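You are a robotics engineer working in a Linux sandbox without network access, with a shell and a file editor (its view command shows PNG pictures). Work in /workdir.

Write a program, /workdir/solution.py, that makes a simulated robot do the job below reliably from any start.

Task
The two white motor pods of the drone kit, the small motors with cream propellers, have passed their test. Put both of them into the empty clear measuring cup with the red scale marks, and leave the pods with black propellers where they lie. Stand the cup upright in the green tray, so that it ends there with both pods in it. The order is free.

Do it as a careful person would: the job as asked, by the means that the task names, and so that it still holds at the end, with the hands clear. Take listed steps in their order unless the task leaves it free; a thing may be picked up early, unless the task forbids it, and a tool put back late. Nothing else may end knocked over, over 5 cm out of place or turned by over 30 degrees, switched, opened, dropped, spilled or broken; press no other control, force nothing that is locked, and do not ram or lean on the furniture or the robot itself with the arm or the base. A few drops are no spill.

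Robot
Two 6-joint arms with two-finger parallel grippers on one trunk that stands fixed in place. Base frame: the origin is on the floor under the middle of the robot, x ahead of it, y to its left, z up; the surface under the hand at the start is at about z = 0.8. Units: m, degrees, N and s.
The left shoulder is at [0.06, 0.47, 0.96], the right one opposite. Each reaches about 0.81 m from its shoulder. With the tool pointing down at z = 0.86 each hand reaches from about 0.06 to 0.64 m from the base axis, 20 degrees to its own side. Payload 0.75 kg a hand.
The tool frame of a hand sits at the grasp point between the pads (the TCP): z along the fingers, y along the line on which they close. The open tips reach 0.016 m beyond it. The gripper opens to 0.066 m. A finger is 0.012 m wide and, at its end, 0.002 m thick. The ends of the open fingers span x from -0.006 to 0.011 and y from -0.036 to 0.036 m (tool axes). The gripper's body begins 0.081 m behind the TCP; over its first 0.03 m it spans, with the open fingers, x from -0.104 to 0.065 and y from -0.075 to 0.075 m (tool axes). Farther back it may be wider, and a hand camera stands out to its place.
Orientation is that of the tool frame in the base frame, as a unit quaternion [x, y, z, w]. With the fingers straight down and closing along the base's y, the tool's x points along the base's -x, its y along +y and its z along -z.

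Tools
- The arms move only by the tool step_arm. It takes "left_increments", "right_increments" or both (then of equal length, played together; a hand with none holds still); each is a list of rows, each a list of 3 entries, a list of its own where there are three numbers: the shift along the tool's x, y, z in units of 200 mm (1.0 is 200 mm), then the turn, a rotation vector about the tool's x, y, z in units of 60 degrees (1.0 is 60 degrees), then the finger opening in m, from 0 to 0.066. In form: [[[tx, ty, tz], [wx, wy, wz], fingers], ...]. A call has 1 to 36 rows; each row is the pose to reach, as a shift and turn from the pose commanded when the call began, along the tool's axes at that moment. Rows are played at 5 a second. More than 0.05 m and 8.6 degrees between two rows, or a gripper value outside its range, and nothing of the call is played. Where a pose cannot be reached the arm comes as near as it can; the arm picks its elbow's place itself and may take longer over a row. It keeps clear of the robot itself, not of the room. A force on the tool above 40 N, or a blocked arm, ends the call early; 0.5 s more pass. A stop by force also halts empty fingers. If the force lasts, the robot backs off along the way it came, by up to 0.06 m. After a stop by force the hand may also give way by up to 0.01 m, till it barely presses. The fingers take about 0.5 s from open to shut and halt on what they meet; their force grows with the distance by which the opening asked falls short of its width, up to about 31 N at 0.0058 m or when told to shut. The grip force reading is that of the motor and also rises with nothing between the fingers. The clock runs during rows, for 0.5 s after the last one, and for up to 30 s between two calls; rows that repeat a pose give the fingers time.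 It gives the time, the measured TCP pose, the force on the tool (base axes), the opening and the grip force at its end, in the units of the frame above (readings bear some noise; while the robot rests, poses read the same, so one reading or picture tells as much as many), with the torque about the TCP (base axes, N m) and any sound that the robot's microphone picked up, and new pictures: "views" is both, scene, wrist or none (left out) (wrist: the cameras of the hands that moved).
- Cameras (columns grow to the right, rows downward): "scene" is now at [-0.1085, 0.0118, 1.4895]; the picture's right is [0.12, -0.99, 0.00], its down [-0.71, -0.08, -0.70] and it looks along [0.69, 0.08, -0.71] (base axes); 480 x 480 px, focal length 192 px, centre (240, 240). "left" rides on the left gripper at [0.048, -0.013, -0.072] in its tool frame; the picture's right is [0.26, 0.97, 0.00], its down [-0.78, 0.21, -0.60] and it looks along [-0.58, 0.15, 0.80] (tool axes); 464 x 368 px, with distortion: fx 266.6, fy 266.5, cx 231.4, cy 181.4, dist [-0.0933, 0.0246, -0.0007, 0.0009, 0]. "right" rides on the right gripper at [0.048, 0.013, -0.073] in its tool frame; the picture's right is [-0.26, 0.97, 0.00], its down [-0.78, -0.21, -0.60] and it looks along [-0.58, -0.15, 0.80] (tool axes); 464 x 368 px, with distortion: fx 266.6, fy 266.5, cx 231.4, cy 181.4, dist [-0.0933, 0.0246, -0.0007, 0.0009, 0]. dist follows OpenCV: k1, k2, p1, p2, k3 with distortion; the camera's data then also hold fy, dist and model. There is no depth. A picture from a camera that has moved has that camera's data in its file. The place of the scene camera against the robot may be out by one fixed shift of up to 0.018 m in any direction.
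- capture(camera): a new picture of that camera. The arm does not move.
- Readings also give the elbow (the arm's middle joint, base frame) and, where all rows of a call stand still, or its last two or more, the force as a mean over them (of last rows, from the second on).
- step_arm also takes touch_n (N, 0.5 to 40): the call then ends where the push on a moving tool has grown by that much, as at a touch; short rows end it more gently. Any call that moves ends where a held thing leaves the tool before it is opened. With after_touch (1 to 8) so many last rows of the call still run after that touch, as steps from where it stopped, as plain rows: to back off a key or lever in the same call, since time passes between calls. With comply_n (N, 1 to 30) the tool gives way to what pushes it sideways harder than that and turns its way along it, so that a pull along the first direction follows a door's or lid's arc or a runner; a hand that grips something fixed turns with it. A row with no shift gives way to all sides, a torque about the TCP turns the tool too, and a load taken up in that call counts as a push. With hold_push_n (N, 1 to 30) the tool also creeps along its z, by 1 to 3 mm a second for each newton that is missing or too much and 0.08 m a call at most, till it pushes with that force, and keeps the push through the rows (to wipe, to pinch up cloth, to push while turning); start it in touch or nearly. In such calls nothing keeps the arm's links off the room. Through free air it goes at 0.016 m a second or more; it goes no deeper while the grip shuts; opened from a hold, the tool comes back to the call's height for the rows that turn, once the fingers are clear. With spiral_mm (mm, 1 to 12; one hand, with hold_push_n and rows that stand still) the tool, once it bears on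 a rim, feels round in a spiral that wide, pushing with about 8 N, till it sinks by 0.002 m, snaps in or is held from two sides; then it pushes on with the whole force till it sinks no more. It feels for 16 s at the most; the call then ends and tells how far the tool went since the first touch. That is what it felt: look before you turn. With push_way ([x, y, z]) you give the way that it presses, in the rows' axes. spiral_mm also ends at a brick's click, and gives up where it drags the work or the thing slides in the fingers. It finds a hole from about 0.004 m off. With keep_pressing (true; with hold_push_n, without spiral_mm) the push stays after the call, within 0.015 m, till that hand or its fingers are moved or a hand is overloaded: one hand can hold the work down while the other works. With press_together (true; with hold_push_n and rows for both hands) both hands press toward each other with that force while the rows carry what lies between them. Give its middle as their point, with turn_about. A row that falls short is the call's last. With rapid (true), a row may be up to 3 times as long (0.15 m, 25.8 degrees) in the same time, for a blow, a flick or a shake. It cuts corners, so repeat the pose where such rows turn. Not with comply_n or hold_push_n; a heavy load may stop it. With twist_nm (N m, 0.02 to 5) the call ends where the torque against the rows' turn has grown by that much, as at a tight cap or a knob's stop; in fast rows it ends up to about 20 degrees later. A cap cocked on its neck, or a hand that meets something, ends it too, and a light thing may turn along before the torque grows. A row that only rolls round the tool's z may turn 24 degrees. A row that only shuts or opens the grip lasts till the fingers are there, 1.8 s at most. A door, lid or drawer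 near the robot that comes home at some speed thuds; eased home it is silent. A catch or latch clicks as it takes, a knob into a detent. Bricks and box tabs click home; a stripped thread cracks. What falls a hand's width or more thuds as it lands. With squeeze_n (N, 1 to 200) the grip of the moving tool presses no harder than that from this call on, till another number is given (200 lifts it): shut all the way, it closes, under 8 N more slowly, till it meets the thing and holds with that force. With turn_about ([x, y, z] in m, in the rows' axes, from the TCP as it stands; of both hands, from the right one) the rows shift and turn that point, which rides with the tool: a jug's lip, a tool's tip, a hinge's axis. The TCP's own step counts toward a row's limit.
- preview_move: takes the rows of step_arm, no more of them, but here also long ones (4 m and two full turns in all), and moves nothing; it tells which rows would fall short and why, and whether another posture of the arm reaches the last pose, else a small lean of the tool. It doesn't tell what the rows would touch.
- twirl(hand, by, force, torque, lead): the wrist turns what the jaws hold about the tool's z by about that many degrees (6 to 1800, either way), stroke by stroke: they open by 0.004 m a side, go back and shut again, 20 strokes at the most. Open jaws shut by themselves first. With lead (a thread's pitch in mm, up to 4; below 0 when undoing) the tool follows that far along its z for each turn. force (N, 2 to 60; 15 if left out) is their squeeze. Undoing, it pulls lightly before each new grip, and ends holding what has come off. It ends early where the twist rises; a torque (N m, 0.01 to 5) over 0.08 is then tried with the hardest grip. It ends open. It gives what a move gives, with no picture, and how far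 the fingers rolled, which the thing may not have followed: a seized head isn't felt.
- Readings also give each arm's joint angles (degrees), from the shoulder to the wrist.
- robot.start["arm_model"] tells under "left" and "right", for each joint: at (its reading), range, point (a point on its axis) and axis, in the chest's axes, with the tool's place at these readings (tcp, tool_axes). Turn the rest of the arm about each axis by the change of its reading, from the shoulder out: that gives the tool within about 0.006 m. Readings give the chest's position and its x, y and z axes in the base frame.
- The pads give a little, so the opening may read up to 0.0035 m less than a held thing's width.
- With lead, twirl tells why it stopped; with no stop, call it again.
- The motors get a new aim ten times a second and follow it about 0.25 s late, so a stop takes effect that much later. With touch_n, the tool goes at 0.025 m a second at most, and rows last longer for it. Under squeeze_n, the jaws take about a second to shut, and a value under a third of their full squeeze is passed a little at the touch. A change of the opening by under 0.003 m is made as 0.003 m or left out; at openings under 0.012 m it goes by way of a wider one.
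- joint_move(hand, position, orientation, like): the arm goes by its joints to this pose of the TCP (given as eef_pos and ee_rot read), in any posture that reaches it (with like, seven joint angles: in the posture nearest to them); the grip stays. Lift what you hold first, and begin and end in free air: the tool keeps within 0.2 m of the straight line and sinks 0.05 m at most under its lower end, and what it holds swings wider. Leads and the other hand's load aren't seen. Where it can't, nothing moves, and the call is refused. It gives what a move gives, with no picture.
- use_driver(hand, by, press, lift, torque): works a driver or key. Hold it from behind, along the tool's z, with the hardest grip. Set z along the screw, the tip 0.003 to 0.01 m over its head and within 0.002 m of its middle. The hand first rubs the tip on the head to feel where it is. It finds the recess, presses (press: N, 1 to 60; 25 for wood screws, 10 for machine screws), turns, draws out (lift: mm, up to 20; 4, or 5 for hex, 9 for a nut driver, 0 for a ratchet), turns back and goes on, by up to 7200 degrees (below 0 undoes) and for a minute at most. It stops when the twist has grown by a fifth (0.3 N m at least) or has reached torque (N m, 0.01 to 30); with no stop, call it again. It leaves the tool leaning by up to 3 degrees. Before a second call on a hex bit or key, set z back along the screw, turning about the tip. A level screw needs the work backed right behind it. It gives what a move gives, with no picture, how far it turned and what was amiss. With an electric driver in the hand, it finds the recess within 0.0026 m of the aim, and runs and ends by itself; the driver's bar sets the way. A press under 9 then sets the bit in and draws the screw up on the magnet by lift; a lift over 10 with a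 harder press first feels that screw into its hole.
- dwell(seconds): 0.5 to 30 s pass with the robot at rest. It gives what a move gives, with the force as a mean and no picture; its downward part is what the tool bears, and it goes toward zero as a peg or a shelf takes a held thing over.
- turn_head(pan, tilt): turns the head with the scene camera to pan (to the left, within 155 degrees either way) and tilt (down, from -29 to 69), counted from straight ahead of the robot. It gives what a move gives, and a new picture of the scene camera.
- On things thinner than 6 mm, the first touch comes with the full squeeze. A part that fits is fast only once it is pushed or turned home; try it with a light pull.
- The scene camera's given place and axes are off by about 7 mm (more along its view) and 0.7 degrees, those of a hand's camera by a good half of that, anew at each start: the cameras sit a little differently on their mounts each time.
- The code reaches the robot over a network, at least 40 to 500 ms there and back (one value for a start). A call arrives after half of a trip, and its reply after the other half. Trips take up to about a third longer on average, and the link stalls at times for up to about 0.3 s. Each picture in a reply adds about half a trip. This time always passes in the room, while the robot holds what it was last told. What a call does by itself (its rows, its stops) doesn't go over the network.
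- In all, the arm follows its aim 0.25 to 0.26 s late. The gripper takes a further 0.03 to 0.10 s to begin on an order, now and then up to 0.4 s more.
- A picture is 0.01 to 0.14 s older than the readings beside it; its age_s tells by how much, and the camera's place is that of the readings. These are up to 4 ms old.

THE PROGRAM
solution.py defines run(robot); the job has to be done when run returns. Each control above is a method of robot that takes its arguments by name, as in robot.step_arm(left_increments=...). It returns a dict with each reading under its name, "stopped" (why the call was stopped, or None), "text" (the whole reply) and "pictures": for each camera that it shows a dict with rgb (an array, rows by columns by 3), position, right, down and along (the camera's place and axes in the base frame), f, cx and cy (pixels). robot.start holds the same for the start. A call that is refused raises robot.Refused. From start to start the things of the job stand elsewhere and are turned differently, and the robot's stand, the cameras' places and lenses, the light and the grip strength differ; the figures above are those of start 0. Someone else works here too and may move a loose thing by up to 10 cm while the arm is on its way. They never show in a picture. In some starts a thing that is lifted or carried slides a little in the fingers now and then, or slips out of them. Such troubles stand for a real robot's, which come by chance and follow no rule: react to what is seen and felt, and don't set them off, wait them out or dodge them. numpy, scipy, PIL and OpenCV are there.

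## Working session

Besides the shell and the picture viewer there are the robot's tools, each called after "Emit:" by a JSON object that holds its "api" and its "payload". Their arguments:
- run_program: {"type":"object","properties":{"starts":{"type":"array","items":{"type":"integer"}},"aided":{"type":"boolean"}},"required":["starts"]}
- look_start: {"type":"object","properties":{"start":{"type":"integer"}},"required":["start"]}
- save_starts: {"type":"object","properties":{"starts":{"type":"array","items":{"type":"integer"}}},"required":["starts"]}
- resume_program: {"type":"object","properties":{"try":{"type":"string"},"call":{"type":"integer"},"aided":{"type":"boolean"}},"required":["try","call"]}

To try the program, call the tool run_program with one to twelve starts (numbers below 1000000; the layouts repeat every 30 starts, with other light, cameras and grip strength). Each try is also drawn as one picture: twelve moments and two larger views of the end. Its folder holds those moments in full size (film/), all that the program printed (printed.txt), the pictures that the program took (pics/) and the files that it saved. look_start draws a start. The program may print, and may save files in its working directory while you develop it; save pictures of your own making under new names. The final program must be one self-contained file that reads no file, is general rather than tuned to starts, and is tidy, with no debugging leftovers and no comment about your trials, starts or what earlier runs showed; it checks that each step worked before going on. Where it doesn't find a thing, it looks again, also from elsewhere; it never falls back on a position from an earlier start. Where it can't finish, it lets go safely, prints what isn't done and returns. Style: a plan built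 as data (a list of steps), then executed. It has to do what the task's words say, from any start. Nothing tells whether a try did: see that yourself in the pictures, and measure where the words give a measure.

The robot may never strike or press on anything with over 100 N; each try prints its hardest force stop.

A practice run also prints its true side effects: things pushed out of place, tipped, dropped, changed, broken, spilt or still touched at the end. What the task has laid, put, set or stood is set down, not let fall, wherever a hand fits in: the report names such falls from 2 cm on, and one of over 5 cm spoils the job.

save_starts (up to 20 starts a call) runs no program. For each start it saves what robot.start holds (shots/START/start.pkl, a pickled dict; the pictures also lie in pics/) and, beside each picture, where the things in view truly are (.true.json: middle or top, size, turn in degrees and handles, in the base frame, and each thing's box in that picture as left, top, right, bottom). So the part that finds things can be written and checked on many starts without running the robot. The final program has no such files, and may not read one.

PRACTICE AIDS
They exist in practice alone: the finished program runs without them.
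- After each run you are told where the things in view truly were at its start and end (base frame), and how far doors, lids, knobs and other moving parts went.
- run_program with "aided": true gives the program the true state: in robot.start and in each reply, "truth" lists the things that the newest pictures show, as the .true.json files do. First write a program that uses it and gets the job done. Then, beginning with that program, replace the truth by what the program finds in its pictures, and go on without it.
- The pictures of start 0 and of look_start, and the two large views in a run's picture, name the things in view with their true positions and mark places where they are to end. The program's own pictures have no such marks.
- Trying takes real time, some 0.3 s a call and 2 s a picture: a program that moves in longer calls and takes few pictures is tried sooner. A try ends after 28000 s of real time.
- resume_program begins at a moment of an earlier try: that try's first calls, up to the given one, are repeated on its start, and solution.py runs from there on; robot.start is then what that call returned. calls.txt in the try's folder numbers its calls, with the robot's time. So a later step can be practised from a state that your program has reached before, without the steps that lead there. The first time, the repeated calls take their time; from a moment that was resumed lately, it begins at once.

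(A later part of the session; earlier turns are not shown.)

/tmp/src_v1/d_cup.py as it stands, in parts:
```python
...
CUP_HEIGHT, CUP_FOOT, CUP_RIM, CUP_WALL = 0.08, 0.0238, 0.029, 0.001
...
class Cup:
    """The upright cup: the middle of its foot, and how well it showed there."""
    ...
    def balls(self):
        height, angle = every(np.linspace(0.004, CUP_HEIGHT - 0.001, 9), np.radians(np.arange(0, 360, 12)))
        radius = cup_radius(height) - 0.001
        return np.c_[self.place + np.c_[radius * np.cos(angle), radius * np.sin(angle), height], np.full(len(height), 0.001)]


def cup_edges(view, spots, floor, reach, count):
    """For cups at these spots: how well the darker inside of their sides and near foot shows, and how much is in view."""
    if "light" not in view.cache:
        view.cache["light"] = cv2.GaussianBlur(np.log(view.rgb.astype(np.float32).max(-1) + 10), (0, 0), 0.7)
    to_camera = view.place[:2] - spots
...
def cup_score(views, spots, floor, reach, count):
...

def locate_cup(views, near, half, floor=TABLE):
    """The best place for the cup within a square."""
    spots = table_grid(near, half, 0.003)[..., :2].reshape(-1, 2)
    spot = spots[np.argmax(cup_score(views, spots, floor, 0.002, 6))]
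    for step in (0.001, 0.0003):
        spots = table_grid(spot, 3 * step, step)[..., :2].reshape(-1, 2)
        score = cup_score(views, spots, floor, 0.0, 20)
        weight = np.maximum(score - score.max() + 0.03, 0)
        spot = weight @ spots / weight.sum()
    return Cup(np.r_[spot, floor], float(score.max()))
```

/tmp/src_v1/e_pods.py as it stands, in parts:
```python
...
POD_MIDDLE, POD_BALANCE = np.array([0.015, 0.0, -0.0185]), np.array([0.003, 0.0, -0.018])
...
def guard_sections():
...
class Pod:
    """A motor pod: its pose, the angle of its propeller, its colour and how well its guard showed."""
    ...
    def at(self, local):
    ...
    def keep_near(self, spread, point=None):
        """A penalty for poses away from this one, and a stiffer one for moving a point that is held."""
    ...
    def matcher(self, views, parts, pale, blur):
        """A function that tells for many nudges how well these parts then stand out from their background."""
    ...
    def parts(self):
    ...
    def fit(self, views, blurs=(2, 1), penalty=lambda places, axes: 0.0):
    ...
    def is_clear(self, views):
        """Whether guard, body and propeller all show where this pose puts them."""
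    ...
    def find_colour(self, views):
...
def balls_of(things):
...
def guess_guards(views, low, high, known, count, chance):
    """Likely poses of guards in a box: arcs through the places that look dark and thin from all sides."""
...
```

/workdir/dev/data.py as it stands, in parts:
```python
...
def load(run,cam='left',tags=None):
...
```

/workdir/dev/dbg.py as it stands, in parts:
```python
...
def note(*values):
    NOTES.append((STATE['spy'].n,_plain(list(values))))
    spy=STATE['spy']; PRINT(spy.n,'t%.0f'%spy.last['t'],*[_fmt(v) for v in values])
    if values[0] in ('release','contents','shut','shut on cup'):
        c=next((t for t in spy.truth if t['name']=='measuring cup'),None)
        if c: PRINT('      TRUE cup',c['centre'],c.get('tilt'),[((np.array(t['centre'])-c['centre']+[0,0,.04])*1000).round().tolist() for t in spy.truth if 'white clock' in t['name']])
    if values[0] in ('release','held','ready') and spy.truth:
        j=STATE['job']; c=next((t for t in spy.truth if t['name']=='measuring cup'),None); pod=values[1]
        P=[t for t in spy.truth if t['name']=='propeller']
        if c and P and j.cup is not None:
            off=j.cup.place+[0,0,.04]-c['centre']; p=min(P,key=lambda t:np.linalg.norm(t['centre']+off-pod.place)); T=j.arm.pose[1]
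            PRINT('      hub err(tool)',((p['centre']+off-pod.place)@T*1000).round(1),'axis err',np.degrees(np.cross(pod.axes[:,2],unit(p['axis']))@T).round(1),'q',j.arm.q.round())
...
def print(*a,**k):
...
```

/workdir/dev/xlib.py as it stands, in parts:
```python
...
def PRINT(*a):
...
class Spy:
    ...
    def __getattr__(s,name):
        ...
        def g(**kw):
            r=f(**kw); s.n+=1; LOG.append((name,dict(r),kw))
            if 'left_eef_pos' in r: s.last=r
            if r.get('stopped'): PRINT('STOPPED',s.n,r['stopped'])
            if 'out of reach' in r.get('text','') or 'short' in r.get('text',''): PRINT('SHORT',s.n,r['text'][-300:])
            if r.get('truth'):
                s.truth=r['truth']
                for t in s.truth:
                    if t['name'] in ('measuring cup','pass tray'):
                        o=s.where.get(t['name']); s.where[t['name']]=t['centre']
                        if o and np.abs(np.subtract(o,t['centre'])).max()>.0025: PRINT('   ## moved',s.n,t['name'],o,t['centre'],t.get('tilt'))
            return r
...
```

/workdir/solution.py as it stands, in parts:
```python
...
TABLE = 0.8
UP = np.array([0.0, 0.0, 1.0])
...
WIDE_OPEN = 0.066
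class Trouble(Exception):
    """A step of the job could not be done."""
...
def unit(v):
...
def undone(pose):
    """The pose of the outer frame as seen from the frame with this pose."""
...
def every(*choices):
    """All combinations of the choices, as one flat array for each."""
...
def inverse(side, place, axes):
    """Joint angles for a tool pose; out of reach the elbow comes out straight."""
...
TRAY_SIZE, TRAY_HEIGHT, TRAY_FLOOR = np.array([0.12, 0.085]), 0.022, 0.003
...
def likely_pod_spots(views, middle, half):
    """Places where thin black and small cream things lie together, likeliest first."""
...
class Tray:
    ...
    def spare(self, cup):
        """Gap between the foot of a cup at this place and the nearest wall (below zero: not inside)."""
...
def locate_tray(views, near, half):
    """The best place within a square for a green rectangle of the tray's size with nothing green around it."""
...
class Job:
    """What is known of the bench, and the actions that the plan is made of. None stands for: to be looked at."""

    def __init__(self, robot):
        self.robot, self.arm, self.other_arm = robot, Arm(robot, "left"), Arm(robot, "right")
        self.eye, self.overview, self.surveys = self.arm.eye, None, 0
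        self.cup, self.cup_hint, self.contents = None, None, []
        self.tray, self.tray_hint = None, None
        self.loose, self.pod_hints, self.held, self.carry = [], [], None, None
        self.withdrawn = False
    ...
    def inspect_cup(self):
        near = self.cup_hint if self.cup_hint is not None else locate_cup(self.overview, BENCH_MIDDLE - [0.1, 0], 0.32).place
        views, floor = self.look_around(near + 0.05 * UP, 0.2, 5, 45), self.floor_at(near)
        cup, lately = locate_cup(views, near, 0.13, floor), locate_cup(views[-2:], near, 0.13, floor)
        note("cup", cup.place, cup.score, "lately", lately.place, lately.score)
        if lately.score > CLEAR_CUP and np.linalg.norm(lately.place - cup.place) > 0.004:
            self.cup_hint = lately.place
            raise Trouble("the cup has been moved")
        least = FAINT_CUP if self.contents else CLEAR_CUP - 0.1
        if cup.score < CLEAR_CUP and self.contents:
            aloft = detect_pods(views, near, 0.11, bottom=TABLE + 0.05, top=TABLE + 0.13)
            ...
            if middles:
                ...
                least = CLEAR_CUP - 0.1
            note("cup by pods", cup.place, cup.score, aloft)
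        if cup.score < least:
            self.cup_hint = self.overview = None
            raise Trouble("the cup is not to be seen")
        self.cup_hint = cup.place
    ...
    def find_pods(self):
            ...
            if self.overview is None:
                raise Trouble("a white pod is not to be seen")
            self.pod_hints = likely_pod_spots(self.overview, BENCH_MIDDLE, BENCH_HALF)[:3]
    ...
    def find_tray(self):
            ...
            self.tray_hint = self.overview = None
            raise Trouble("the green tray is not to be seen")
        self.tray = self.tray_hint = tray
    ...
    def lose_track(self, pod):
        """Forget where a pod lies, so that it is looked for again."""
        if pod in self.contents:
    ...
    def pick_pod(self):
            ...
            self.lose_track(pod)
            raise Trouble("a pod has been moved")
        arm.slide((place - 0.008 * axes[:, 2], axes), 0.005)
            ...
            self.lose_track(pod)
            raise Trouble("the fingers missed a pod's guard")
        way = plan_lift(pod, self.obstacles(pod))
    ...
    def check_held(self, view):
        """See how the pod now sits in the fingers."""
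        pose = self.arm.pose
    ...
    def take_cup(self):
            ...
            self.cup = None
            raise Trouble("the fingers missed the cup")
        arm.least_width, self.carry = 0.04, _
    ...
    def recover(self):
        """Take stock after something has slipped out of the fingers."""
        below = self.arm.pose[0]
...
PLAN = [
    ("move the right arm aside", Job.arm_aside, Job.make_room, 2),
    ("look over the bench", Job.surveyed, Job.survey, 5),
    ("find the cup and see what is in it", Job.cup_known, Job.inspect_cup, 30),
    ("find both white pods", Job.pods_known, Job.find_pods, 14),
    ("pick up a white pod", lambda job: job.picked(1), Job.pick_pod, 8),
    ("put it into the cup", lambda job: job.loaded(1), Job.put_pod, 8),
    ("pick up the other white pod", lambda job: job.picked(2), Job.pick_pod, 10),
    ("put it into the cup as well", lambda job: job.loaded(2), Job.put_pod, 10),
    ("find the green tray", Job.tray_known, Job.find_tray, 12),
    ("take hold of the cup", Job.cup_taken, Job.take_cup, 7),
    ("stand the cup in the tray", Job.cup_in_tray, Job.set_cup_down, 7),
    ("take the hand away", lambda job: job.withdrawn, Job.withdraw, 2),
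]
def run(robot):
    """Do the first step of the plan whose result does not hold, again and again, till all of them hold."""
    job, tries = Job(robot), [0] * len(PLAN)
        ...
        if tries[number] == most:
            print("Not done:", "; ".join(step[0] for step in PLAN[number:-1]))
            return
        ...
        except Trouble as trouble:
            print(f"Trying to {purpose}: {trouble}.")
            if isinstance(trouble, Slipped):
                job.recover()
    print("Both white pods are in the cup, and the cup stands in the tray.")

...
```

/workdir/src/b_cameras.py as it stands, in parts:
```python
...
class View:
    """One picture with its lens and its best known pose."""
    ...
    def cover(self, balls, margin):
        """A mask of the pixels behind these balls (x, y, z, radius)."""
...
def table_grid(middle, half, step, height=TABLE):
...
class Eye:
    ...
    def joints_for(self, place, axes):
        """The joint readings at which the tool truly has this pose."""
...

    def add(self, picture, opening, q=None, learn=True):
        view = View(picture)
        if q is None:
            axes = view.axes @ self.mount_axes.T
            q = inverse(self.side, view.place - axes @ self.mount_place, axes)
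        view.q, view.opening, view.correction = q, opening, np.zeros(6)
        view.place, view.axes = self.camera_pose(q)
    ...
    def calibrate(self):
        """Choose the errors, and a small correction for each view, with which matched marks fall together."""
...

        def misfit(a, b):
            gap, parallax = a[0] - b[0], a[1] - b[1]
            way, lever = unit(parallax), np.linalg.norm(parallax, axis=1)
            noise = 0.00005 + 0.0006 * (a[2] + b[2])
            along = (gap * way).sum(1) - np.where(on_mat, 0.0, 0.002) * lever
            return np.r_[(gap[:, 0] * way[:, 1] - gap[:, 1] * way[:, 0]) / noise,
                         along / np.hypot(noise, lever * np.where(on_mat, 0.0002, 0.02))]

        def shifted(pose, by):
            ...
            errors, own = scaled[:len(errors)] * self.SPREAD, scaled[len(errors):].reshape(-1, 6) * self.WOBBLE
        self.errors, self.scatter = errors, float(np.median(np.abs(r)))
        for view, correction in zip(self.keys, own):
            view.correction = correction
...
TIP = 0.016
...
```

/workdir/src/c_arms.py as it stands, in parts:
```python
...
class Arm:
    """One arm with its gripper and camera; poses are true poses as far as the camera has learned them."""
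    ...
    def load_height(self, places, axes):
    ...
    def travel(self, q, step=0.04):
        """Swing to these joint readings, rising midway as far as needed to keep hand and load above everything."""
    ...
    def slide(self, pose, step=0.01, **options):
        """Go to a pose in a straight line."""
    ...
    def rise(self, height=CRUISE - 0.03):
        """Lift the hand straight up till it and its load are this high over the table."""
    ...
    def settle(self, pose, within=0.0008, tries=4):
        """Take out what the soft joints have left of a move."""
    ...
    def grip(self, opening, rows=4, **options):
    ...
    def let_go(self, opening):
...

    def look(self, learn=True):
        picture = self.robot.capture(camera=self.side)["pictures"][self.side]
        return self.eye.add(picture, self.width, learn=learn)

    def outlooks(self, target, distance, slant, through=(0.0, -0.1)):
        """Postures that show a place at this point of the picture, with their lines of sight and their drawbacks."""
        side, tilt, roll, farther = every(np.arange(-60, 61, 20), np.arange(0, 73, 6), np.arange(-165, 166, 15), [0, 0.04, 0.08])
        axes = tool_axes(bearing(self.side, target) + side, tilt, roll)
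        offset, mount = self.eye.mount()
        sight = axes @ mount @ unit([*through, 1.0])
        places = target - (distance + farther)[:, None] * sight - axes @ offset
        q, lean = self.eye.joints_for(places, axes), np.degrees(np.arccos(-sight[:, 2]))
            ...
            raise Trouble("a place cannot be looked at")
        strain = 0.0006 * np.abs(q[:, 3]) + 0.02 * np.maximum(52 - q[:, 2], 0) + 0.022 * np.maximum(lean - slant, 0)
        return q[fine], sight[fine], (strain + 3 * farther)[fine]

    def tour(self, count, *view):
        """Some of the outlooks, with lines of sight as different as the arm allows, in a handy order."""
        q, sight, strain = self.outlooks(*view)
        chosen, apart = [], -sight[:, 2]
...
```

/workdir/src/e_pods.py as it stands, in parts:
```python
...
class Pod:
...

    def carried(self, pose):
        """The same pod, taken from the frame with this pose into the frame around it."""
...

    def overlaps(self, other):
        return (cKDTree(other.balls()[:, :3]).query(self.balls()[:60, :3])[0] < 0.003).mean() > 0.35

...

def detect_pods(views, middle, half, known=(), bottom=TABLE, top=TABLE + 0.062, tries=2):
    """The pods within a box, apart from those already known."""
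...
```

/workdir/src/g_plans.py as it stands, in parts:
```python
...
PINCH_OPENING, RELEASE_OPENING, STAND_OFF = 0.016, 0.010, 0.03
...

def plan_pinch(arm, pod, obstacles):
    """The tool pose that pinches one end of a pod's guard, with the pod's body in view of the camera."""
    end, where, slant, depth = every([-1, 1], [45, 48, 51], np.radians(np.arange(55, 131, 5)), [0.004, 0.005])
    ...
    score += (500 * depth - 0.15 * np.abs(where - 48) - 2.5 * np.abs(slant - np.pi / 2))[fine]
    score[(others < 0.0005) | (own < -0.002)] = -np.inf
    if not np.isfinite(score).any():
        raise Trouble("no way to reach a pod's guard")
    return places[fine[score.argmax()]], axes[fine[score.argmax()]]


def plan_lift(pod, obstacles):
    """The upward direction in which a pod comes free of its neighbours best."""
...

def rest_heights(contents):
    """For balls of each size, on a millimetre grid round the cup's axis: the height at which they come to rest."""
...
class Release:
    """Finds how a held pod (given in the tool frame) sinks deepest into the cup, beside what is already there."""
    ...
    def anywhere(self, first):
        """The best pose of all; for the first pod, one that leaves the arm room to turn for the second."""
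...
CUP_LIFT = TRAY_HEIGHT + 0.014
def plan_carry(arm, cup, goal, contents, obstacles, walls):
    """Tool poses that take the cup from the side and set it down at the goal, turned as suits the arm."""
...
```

```bash
cd /workdir/src; python - <<'E'
def sub(f,a,b):
    s=open(f).read(); assert s.count(a)==1,(f,a,s.count(a)); open(f,'w').write(s.replace(a,b))
sub('b_cameras.py','''        def misfit(a, b):
            gap, parallax = a[0] - b[0], a[1] - b[1]
            way, lever = unit(parallax), np.linalg.norm(parallax, axis=1)
            noise = 0.00005 + 0.0006 * (a[2] + b[2])
            along = (gap * way).sum(1) - np.where(on_mat, 0.0, 0.002) * lever
            return np.r_[(gap[:, 0] * way[:, 1] - gap[:, 1] * way[:, 0]) / noise,
                         along / np.hypot(noise, lever * np.where(on_mat, 0.0002, 0.02))]
''','''        def misfit(a, b):
            gap, parallax = a[0] - b[0], a[1] - b[1]
            way, lever = unit(parallax), np.linalg.norm(parallax, axis=1)
            noise = 0.00005 + 0.0006 * (a[2] + b[2])
            along = (gap * way).sum(1) - np.where(on_mat, 0.0, 0.002) * lever
            return np.r_[(gap[:, 0] * way[:, 1] - gap[:, 1] * way[:, 0]) / noise,
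                         along / np.hypot(noise, lever * np.where(on_mat, 0.0002, 0.02))]
''')
sub('b_cameras.py','''        self.errors, self.scatter = errors, float(np.median(np.abs(r)))
''','''        self.errors = errors
''')
sub('c_arms.py','''    def outlooks(self, target, distance, slant, through=(0.0, -0.1)):
        """Postures that show a place at this point of the picture, with their lines of sight and their drawbacks."""
''','''    def outlooks(self, target, distance, slant):
        """Postures that show a place past the fingers and their load, with the line of sight and the drawback of each."""
''')
sub('c_arms.py','''        sight = axes @ mount @ unit([*through, 1.0])
''','''        beside = -np.sign(((self.load[:, :3] - offset) @ mount)[:, 0].sum())
        sight = axes @ mount @ unit([0.45 * beside, -0.35 if beside else -0.1, 1.0])
''')
sub('c_arms.py','0.02 * np.maximum(52 - q[:, 2], 0)','0.02 * np.maximum(50 - q[:, 2], 0)')
sub('c_arms.py','(strain + 3 * farther)','(strain + 5 * farther)')
sub('c_arms.py','''    def tour(self, count, *view):''','''    def tour(self, target, distance, slant, count):''')
sub('c_arms.py','''self.outlooks(*view)''','''self.outlooks(target, distance, slant)''')
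sub('c_arms.py','''    def look(self, learn=True):
        picture = self.robot.capture(camera=self.side)["pictures"][self.side]
        return self.eye.add(picture, self.width, learn=learn)
''','''    def look(self, learn=False):
        picture = self.robot.capture(camera=self.side)["pictures"][self.side]
        return self.eye.add(picture, self.width, learn and not len(self.load))

    def hide_load(self, view):
        """Mark what the load covers in the latest view."""
        place, axes = self.pose
        view.free &= 1 - view.cover(np.c_[place + self.load[:, :3] @ axes.T, self.load[:, 3]], 0.003)
        return view
''')
sub('b_cameras.py','''    def add(self, picture, opening, q=None, learn=True):
        view = View(picture)
        if q is None:
            axes = view.axes @ self.mount_axes.T
            q = inverse(self.side, view.place - axes @ self.mount_place, axes)
''','''    def add(self, picture, opening, learn):
        view = View(picture)
        axes = view.axes @ self.mount_axes.T
        q = inverse(self.side, view.place - axes @ self.mount_place, axes)
''')
# cup
s=open('d_cup.py').read(); i=s.index('def locate_cup')
s=s[:i]+'''def refine_cup(views, spot, floor):
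    for step in (0.001, 0.0003):
        spots = table_grid(spot, 3 * step, step)[..., :2].reshape(-1, 2)
        score = cup_score(views, spots, floor, 0.0, 20)
        weight = np.maximum(score - score.max() + 0.03, 0)
        spot = weight @ spots / weight.sum()
    return Cup(np.r_[spot, floor], float(score.max()))


def locate_cup(views, near, half, floor=TABLE):
    """The best place for the cup within a square."""
    spots = table_grid(near, half, 0.003)[..., :2]
    score = cup_score(views, spots.reshape(-1, 2), floor, 0.002, 6).reshape(spots.shape[:2])
    peaks = score == ndimage.maximum_filter(score, 3)
    return max((refine_cup(views, spot, floor) for spot in spots[peaks][np.argsort(-score[peaks])[:8]]),
               key=lambda cup: cup.score)
'''
s=s.replace('''np.full(len(height), 0.001)]
''','''np.full(len(height), 0.001)]

    def shows(self, view):
        """The share of the cup's edges that one view shows within a few millimetres of their place."""
        edges, seen = cup_edges(view, table_grid(self.place, 0.004, 0.0005)[..., :2].reshape(-1, 2), self.place[2], 0.0, 24)
        return float((edges / np.maximum(seen, 0.2)).max())
''')
open('d_cup.py','w').write(s)
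# pods
sub('e_pods.py','''    def overlaps(self, other):
        return (cKDTree''','''    def guard_shows(self, view):
        """How well one view shows the guard within a few millimetres of its place."""
        shifts = np.transpose(every(*[np.linspace(-0.003, 0.003, 9)] * 3))
        return float(self.matcher([view], guard_sections(), False, 1.5)(np.c_[shifts, 0 * shifts]).max())

    def overlaps(self, other):
        if np.linalg.norm(self.place - other.place) < 0.006:
            return True
        return (cKDTree''')
s=open('e_pods.py').read(); i=s.index('def detect_pods')
s=s[:i]+'''def confirm_pods(views, guesses, known):
    """Those guesses that turn out to be further pods."""
    pods = list(known)
    for pod in sorted((guess.fit(views, (2,)) for guess in guesses), key=lambda pod: -pod.score):
        if pod.score > 0.1 and not any(pod.overlaps(other) for other in pods):
            pod.fit(views, (1,)).find_colour(views)
            if pod.fit(views, (1.5, 1)).is_clear(views) and not any(pod.overlaps(other) for other in pods):
                pods.append(pod)
    return pods[len(known):]


def recognise_pods(views, expected, shift=0.0):
    """The pods that show about where they are expected."""
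    return confirm_pods(views, [Pod(pod.place + shift, pod.axes).fit(views, (4, 3)) for pod in expected], [])


def detect_pods(views, middle, half, levels, known, most=4):
    """Further pods within a box, apart from those already known."""
    low, high = np.r_[middle[:2] - half, TABLE + levels[0]], np.r_[middle[:2] + half, TABLE + levels[1]]
    pods, chance, misses = [], np.random.default_rng(0), 0
    while misses < 2 and len(pods) < most:
        found = confirm_pods(views, guess_guards(views, low, high, known + pods, 12, chance), known + pods)
        pods, misses = pods + found, misses + (not found)
    return sorted(pods, key=lambda pod: -pod.score)[:max(most, 0)]
'''
open('e_pods.py','w').write(s)
E
cat > h_job.py <<'E'


# ---------------------------------------------------------------- the job

SURVEY = np.array([[20, 12, 85, 0, 53, -150], [35, -10, 110, 0, 70, -50], [50, -15, 118, 0, 65, 60],
                   [60, -18, 119, 0, 48, 150], [55, -3, 104, 0, 49, 150], [75, 19, 79, 0, 42, 150],
                   [62, 19, 79, 0, 42, 150], [48, 19, 79, 0, 42, 150], [32, 19, 79, 0, 42, 150]], float)
BENCH_MIDDLE, BENCH_HALF = np.array([0.5, 0.1]), 0.36
ON_THE_BENCH, IN_THE_CUP = (0.0, 0.062), (0.03, 0.13)
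CLEAR_CUP, LEAST_CUP, LEAST_TRAY = 0.58, 0.48, 0.55


def note(*values):
    pass


class Job:
    """What is known of the bench, and the actions that the plan is made of. None stands for: to be looked at."""

    def __init__(self, robot):
        self.arm, self.other_arm = Arm(robot, "left"), Arm(robot, "right")
        self.eye, self.overview, self.surveys, self.overview_searched = self.arm.eye, None, 0, False
        self.cup, self.cup_hint, self.doubted_cup = None, None, None
        self.tray, self.tray_hint = None, None
        self.loose, self.contents, self.unseen, self.pod_hints = [], [], [], []
        self.held, self.carry, self.taken_at = None, None, None
        self.withdrawn = False

    # What holds at present

    def arm_aside(self):
        return self.other_arm.q[0] < 8

    def surveyed(self):
        return self.overview is not None

    def cup_known(self):
        return self.cup is not None

    def pods_known(self):
        return sum(pod.white for pod in self.loose + self.contents) + (self.held is not None) >= 2

    def is_in(self, pod):
        middles = pod.at(np.array([POD_MIDDLE, POD_BALANCE])) - self.cup.place
        return middles[:, 2].max() < CUP_HEIGHT - 0.002 and np.hypot(*middles[:, :2].T).max() < CUP_FOOT

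    def loaded(self, count):
        return sum(pod.white and self.is_in(pod) for pod in self.contents) >= count

    def picked(self, count):
        return self.held is not None or self.loaded(count)

    def tray_known(self):
        return self.tray is not None

    def cup_in_tray(self):
        return self.tray.spare(self.cup.place) > -0.003

    def cup_taken(self):
        return self.carry is not None or self.cup_in_tray()

    # Looking

    def visit(self, postures):
        """A picture from each of these postures."""
        views = []
        for q in postures:
            self.arm.travel(q)
            views.append(self.arm.hide_load(self.arm.look(learn=True)))
        self.eye.calibrate()
        return views

    def get_clear(self):
        self.arm.rise()
        if self.held is None:
            self.arm.opening = WIDE_OPEN

    def look_around(self, target, distance, slant, count):
        self.get_clear()
        return self.visit(self.arm.tour(target, distance, slant, count))

    def make_room(self):
        self.other_arm.travel(np.r_[5.0, self.other_arm.q[1:]])

    def survey(self):
        self.get_clear()
        postures = SURVEY + (0, -9, 6)[self.surveys % 3] * np.eye(6)[0]
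        self.overview = self.visit(postures[:4]) + self.visit(postures[4:])
        self.surveys, self.overview_searched = self.surveys + 1, False

    def floor_at(self, place):
        return TABLE + TRAY_FLOOR * (self.tray_hint is not None and self.tray_hint.spare(place) > -0.01)

    def inspect_cup(self):
        if self.cup_hint is None:
            self.cup_hint = locate_cup(self.overview, BENCH_MIDDLE - [0.1, 0], 0.32).place
        near, floor = self.cup_hint, self.floor_at(self.cup_hint)
        views = self.look_around(near + 0.05 * UP, 0.2, 45, 5)
        cup, lately = locate_cup(views, near, 0.13, floor), locate_cup(views[-2:], near, 0.13, floor)
        note("cup", cup.place, cup.score, "lately", lately.place, lately.score)
        if lately.score > CLEAR_CUP + 0.05 and np.linalg.norm(lately.place - cup.place) > 0.004:
            cup, views = lately, None
        elif cup.score < CLEAR_CUP and self.contents + self.unseen:
            cup = self.cup_by_contents(views, near, floor) or cup
        if cup.score < LEAST_CUP:
            self.cup_hint = self.overview = None
            raise Trouble("the cup is not to be seen")
        for pod in self.contents + self.unseen:
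            pod.place = pod.place + cup.place - near
        self.cup_hint = cup.place
        if views is None or np.linalg.norm(cup.place - near) > 0.04:
            raise Trouble("the cup has been moved")
        if self.contents + self.unseen:
            self.find_contents(views, cup)
        self.cup = cup

    def cup_by_contents(self, views, near, floor):
        """Against some backgrounds the cup hardly shows, but the pods that it holds aloft do."""
        expected = self.contents + self.unseen
        pods = recognise_pods(views, expected)
        if pods:
            shifts = [min((pod.place - other.place for other in expected), key=np.linalg.norm) for pod in pods]
            cup = locate_cup(views, near + np.mean(shifts, 0), 0.003, floor)
        else:
            pods = detect_pods(views, near, 0.12, (0.05, 0.13), [], len(expected))
            middles = [pod.at(POD_MIDDLE) for pod in pods if pod.at(POD_MIDDLE)[2] > TABLE + 0.045]
            cup = locate_cup(views, np.mean(middles, 0), 0.012, floor) if middles else None
        note("cup by pods", cup and cup.place, cup and cup.score, pods)
        return cup and Cup(cup.place, CLEAR_CUP)

    def find_contents(self, views, cup):
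        expected = self.contents + self.unseen
        for distance in (0.16, 0.2, None):
            found = recognise_pods(views, expected)
            found += detect_pods(views, cup.place, 0.05, IN_THE_CUP, found, len(expected) - len(found))
            found = [pod for pod in found if np.linalg.norm((pod.at(POD_BALANCE) - cup.place)[:2]) < 0.04]
            note("contents", found)
            if len(found) == len(expected) or distance is None:
                break
            views = views + self.look_around(cup.place + 0.075 * UP, distance, 55, 4)
        expected.sort(key=lambda pod: min((np.linalg.norm(pod.place - other.place) for other in found), default=0))
        self.contents, self.unseen = found, expected[len(found):]
        if self.unseen:
            self.pod_hints.append(np.r_[cup.place[:2], TABLE + 0.02])

    def find_pods(self):
        if not self.pod_hints and self.overview_searched:
            self.overview = self.cup = None
            raise Trouble("a white pod is not to be seen")
        if not self.pod_hints:
            self.pod_hints, self.overview_searched = likely_pod_spots(self.overview, BENCH_MIDDLE, BENCH_HALF)[:3], True
        spot, views = self.pod_hints.pop(0), []
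        for distance in (0.21, 0.26):
            views += self.look_around(spot, distance, 50, 6)
            away = [pod for pod in self.loose if np.abs(pod.at(POD_MIDDLE) - spot)[:2].max() > 0.1]
            found = recognise_pods(views, [pod for pod in self.loose if pod not in away])
            found += detect_pods(views, spot, 0.12, ON_THE_BENCH, self.contents + found)
            note("pods at", spot, found)
            self.loose = found + [pod for pod in away if not any(pod.overlaps(other) for other in found)]
            if self.pods_known():
                self.pod_hints, self.unseen = [], []
                return

    def find_tray(self):
        near = self.tray_hint or locate_tray(self.overview, BENCH_MIDDLE - [0.1, 0.1], 0.32)
        tray = locate_tray(self.look_around(near.place + 0.05 * UP, 0.24, 40, 3), near.place, 0.13)
        note("tray", tray.place, tray.yaw, tray.score)
        if tray.score < LEAST_TRAY:
            self.tray_hint = self.overview = None
            raise Trouble("the green tray is not to be seen")
        self.tray = self.tray_hint = tray

    def confirm_cup(self, view):
        """Check in passing that the cup stands where it stood, unless a closer look has just settled such a doubt."""
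        evidence = self.cup.shows(view) + max((pod.guard_shows(view) for pod in self.contents), default=0.0)
        note("confirm", evidence, self.cup.shows(view))
        settled = self.doubted_cup is not None and np.linalg.norm(self.doubted_cup - self.cup.place) < 0.003
        if evidence < 0.6 and not settled:
            self.doubted_cup, self.cup = self.cup.place, None
            raise Trouble("the cup may have been moved")

    def glance_at_cup(self, bound_for):
        """Look down at the cup from close by the posture that the arm is bound for."""
        q, _, strain = self.arm.outlooks(self.cup.place + 0.04 * UP, 0.19, 50)
        self.arm.travel(q[np.argmin(strain + 0.01 * np.abs(q - bound_for).max(1))], 0.025)
        view = self.arm.look()
        if self.held is not None:
            self.check_held(view)
        self.confirm_cup(self.arm.hide_load(view))

    # The pods

    def obstacles(self, apart=()):
        things = self.loose + self.contents + [self.cup, self.tray_hint]
        return balls_of(thing for thing in things if thing is not None and thing not in apart)

    def lose_track(self, pod):
        """Forget where a pod lies, so that it is looked for again."""
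        if pod in self.contents:
            self.cup = None
        else:
            self.loose.remove(pod)
            self.pod_hints = [np.r_[pod.at(POD_MIDDLE)[:2], TABLE + 0.02]]

    def choose_pod(self):
        """A pod that has not gone right into the cup, else the nearest white one that can be taken."""
        if all(self.is_in(pod) for pod in self.contents):
            pods = sorted((pod for pod in self.loose if pod.white), key=lambda pod: pod.place[0])
        else:
            pods = [max(self.contents, key=lambda pod: pod.at(POD_MIDDLE)[2])]
        for least_gap in (0.0005, -0.003):
            for pod in pods:
                if pinch := plan_pinch(self.arm, pod, self.obstacles([pod]), least_gap):
                    return pod, pinch
        self.lose_track(pods[0])
        raise Trouble("no way to reach a pod's guard")

    def pick_pod(self):
        arm = self.arm
        pod, (place, axes) = self.choose_pod()
        ready = place - STAND_OFF * axes[:, 2]
        arm.rise()
        arm.opening = PINCH_OPENING
        arm.travel(self.eye.joints_for(ready + 0.06 * UP, axes))
        arm.slide((ready, axes))
        arm.settle((ready, axes))
        view, pinched = arm.look(), place + TIP * axes[:, 2]
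        again = pod.copy().fit([view], (3, 2, 1), pod.keep_near(0.002))
        shift = np.cross(again.at((pinched - pod.place) @ pod.axes) - pinched, unit(pinched - view.place))
        note("ready", again, "shift", np.linalg.norm(shift), again.shows([view], *again.parts()))
        if again.score < 0.12 or np.linalg.norm(shift) > 0.005:
            self.lose_track(pod)
            raise Trouble("a pod has been moved")
        arm.slide((place - 0.008 * axes[:, 2], axes), 0.005)
        arm.slide((place, axes), 0.004)
        arm.settle((place, axes))
        arm.grip(0.0, 8, squeeze_n=200)
        note("shut", arm.width)
        if not 0.0012 < arm.width < 0.006:
            arm.let_go(PINCH_OPENING)
            arm.slide((ready, axes), 0.005)
            self.lose_track(pod)
            raise Trouble("the fingers missed a pod's guard")
        way = plan_lift(pod, self.obstacles([pod]))
        (self.contents if pod in self.contents else self.loose).remove(pod)
        self.taken_at = arm.pose
        self.hold(pod.carried(undone(arm.pose)))
        arm.slide((place + 0.045 * way, axes), 0.005)
        arm.rise()
        self.check_held(arm.look())

    def hold(self, held):
        self.held, self.arm.load, self.arm.least_width = held, held.balls(), 0.001

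    def check_held(self, view):
        """See how the pod now sits in the fingers."""
        pose = self.arm.pose
        pod = self.held.carried(pose)
        pod.fit([view], (4, 3, 2, 1), pod.keep_near(0.003, pose[0] + (TIP - 0.004) * pose[1][:, 2]))
        note("held", pod, "was", self.held.carried(pose))
        self.hold(pod.carried(undone(pose)))

    def release_planner(self):
        return Release(self.arm, self.held, self.cup, self.contents, self.obstacles([self.cup] + self.contents))

    def put_pod(self):
        arm = self.arm
        place, axes = self.release_planner().anywhere(not self.contents)
        top = balls_of([self.cup] + self.contents)[:, 2].max() - TABLE
        over = place + (top + 0.012 - arm.load_height(place, axes)) * UP
        self.glance_at_cup(self.eye.joints_for(over, axes))
        arm.travel(self.eye.joints_for(over + 0.02 * UP, axes), 0.025)
        arm.slide((over, axes))
        self.check_held(arm.look())
        place, axes = self.release_planner().near(axes, 4)
        arm.slide((np.r_[place[:2], over[2]], axes))
        arm.settle((np.r_[place[:2], over[2]], axes))
        for above in (0.03, 0.012):
            arm.slide((place + above * UP, axes), 0.005)
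        view = arm.look()
        self.check_held(view)
        self.confirm_cup(arm.hide_load(view))
        arm.slide((place + 0.001 * UP, axes), 0.003)
        arm.settle((place + 0.001 * UP, axes), tries=2)
        note("release", self.held.carried(arm.pose), arm.look() and "")
        self.contents.append(self.held.carried(arm.pose))
        self.held = self.cup = self.doubted_cup = None
        arm.let_go(RELEASE_OPENING)
        arm.slide((place - 0.025 * axes[:, 2], axes), 0.004)
        arm.slide((place - 0.04 * axes[:, 2] + 0.07 * UP, axes), 0.015)

    # The cup

    def take_cup(self):
        arm = self.arm
        goal, obstacles = self.tray.place + TRAY_FLOOR * UP, self.obstacles([self.cup] + self.contents)
        (place, axes), end = plan_carry(arm, self.cup, goal, self.contents, obstacles, self.tray.balls())
        ready = place - 0.06 * axes[:, 2]
        self.get_clear()
        self.glance_at_cup(self.eye.joints_for(ready + 0.07 * UP, axes))
        arm.travel(self.eye.joints_for(ready + 0.07 * UP, axes))
        arm.slide((ready, axes))
        arm.settle((ready, axes))
        self.confirm_cup(arm.look())
        arm.slide((place - 0.02 * axes[:, 2], axes), 0.006)
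        arm.slide((place, axes), 0.005)
        arm.settle((place, axes))
        arm.grip(0.0, 9, squeeze_n=12)
        note("shut on cup", arm.width, arm.squeeze)
        if not 0.046 < arm.width < 0.06:
            arm.let_go(WIDE_OPEN)
            arm.slide((ready, axes))
            self.cup = None
            raise Trouble("the fingers missed the cup")
        arm.least_width, self.carry, self.taken_at = 0.04, end, (place, axes)

    def move_cup_along(self, pose):
        """Expect the held cup and its pods where they are when the tool has this pose."""
        self.contents = [pod.carried(undone(self.taken_at)).carried(pose) for pod in self.contents]
        self.cup_hint = pose[0] + pose[1] @ ((self.cup.place - self.taken_at[0]) @ self.taken_at[1])
        self.cup = self.tray = self.carry = self.doubted_cup = None

    def set_cup_down(self):
        arm = self.arm
        place, axes = self.carry
        here = arm.pose
        arm.slide((here[0] + CUP_LIFT * UP, here[1]), 0.006)
        arm.look()
        arm.slide((place + CUP_LIFT * UP, axes), 0.012)
        arm.settle((place + CUP_LIFT * UP, axes))
        arm.look()
        arm.slide((place + 0.008 * UP, axes), 0.005)
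        arm.slide((place - 0.001 * UP, axes), 0.003, free=False)
        arm.look()
        self.move_cup_along((place, axes))
        arm.let_go(WIDE_OPEN)
        arm.slide((place - 0.06 * axes[:, 2], axes), 0.006)
        arm.rise()

    def withdraw(self):
        self.arm.rise()
        self.arm.travel(SURVEY[0] * [1, 1, 1, 1, 1, 0])
        self.withdrawn = True

    def recover(self):
        """Take stock after something has slipped out of the fingers."""
        pose = self.arm.pose
        if self.carry is not None:
            self.move_cup_along((np.r_[pose[0][:2], self.taken_at[0][2]], pose[1]))
            self.arm.let_go(WIDE_OPEN)
            self.arm.slide((pose[0] - 0.06 * pose[1][:, 2], pose[1]), 0.006)
        if self.held is not None:
            pod, self.held = self.held.carried(pose), None
            self.pod_hints = [np.r_[pod.at(POD_MIDDLE)[:2], TABLE + 0.02]]
            if self.cup_hint is not None and np.linalg.norm((pod.place - self.cup_hint)[:2]) < 0.08:
                self.unseen, self.cup = self.unseen + [pod], None


# Each step: what it is for, how to tell that this holds, what to do otherwise, and how often that may be tried.
PLAN = [
    ("move the right arm aside", Job.arm_aside, Job.make_room, 2),
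    ("look over the bench", Job.surveyed, Job.survey, 4),
    ("find the cup and see what is in it", Job.cup_known, Job.inspect_cup, 30),
    ("find both white pods", Job.pods_known, Job.find_pods, 14),
    ("pick up a white pod", lambda job: job.picked(1), Job.pick_pod, 8),
    ("put it into the cup", lambda job: job.loaded(1), Job.put_pod, 8),
    ("pick up the other white pod", lambda job: job.picked(2), Job.pick_pod, 10),
    ("put it into the cup as well", lambda job: job.loaded(2), Job.put_pod, 10),
    ("find the green tray", Job.tray_known, Job.find_tray, 12),
    ("take hold of the cup", Job.cup_taken, Job.take_cup, 7),
    ("stand the cup in the tray", Job.cup_in_tray, Job.set_cup_down, 7),
    ("take the hand away", lambda job: job.withdrawn, Job.withdraw, 2),
]


def run(robot):
    """Do the first step of the plan whose result does not hold, again and again, till all of them hold."""
    job, tries = Job(robot), [0] * len(PLAN)
    while (number := next((n for n, step in enumerate(PLAN) if not step[1](job)), None)) is not None:
        purpose, _, action, most = PLAN[number]
        if tries[number] == most:
            print("Not done:", "; ".join(step[0] for step in PLAN[number:-1]))
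            return
        tries[number] += 1
        note("STEP", purpose)
        try:
            action(job)
        except Trouble as trouble:
            print(f"Trying to {purpose}: {trouble}.")
            if isinstance(trouble, Slipped):
                job.recover()
    print("Both white pods are in the cup, and the cup stands in the tray.")
E
python - <<'E'
def sub(f,a,b):
    s=open(f).read(); assert s.count(a)==1,(f,a,s.count(a)); open(f,'w').write(s.replace(a,b))
sub('e_pods.py','''    def carried(self, pose):''','''    def copy(self):
        return Pod(self.place, self.axes, self.blade, self.white)

    def carried(self, pose):''')
sub('e_pods.py','def recognise_pods(views, expected, shift=0.0):','def recognise_pods(views, expected):')
sub('e_pods.py','Pod(pod.place + shift, pod.axes)','Pod(pod.place, pod.axes)')
sub('g_plans.py','def plan_pinch(arm, pod, obstacles):','def plan_pinch(arm, pod, obstacles, least_gap):')
sub('g_plans.py','''with the pod's body in view of the camera."""''','''with the pod's body in view of the camera, or None."""''')
sub('g_plans.py','''    score[(others < 0.0005) | (own < -0.002)] = -np.inf
    if not np.isfinite(score).any():
        raise Trouble("no way to reach a pod's guard")
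    return places[fine[score.argmax()]], axes[fine[score.argmax()]]
''','''    score[(others < least_gap) | (own < -0.002)] = -np.inf
    return (places[fine[score.argmax()]], axes[fine[score.argmax()]]) if np.isfinite(score).any() else None
''')
E
cd ../dev; sed -i 's/E.add(e\[1\]\[.pictures.\]\[.left.\],w)/E.add(e[1]["pictures"]["left"],w,True)/' rp.py
python - <<'E'
import re
s=open('/workdir/dev/xlib.py').read()
s=s.replace("""PRINT('SHORT',s.n,r['text'][-300:])""","""PRINT('SHORT',s.n,[l for l in r['text'].split('\\n') if 'short' in l or 'reach' in l])""")
s=s.replace("""PRINT('STOPPED',s.n,r['stopped'])""","""PRINT('STOPPED',s.n,r['stopped'][:90],r.get('left_grip_width'),np.round(r.get('left_joint angles',[])))
            for k in r:
                if 'sound' in k or 'heard' in k or 'micro' in k: PRINT('SOUND',s.n,k,r[k])""")
open('/workdir/dev/xlib.py','w').write(s)
E
./mk.sh dbg.py; python -c "
import ast;ast.parse(open('/workdir/solution.py').read())"; python -m pyflakes ../solution.py 2>&1 | head
```

```text
python3.13: No module named pyflakes
```

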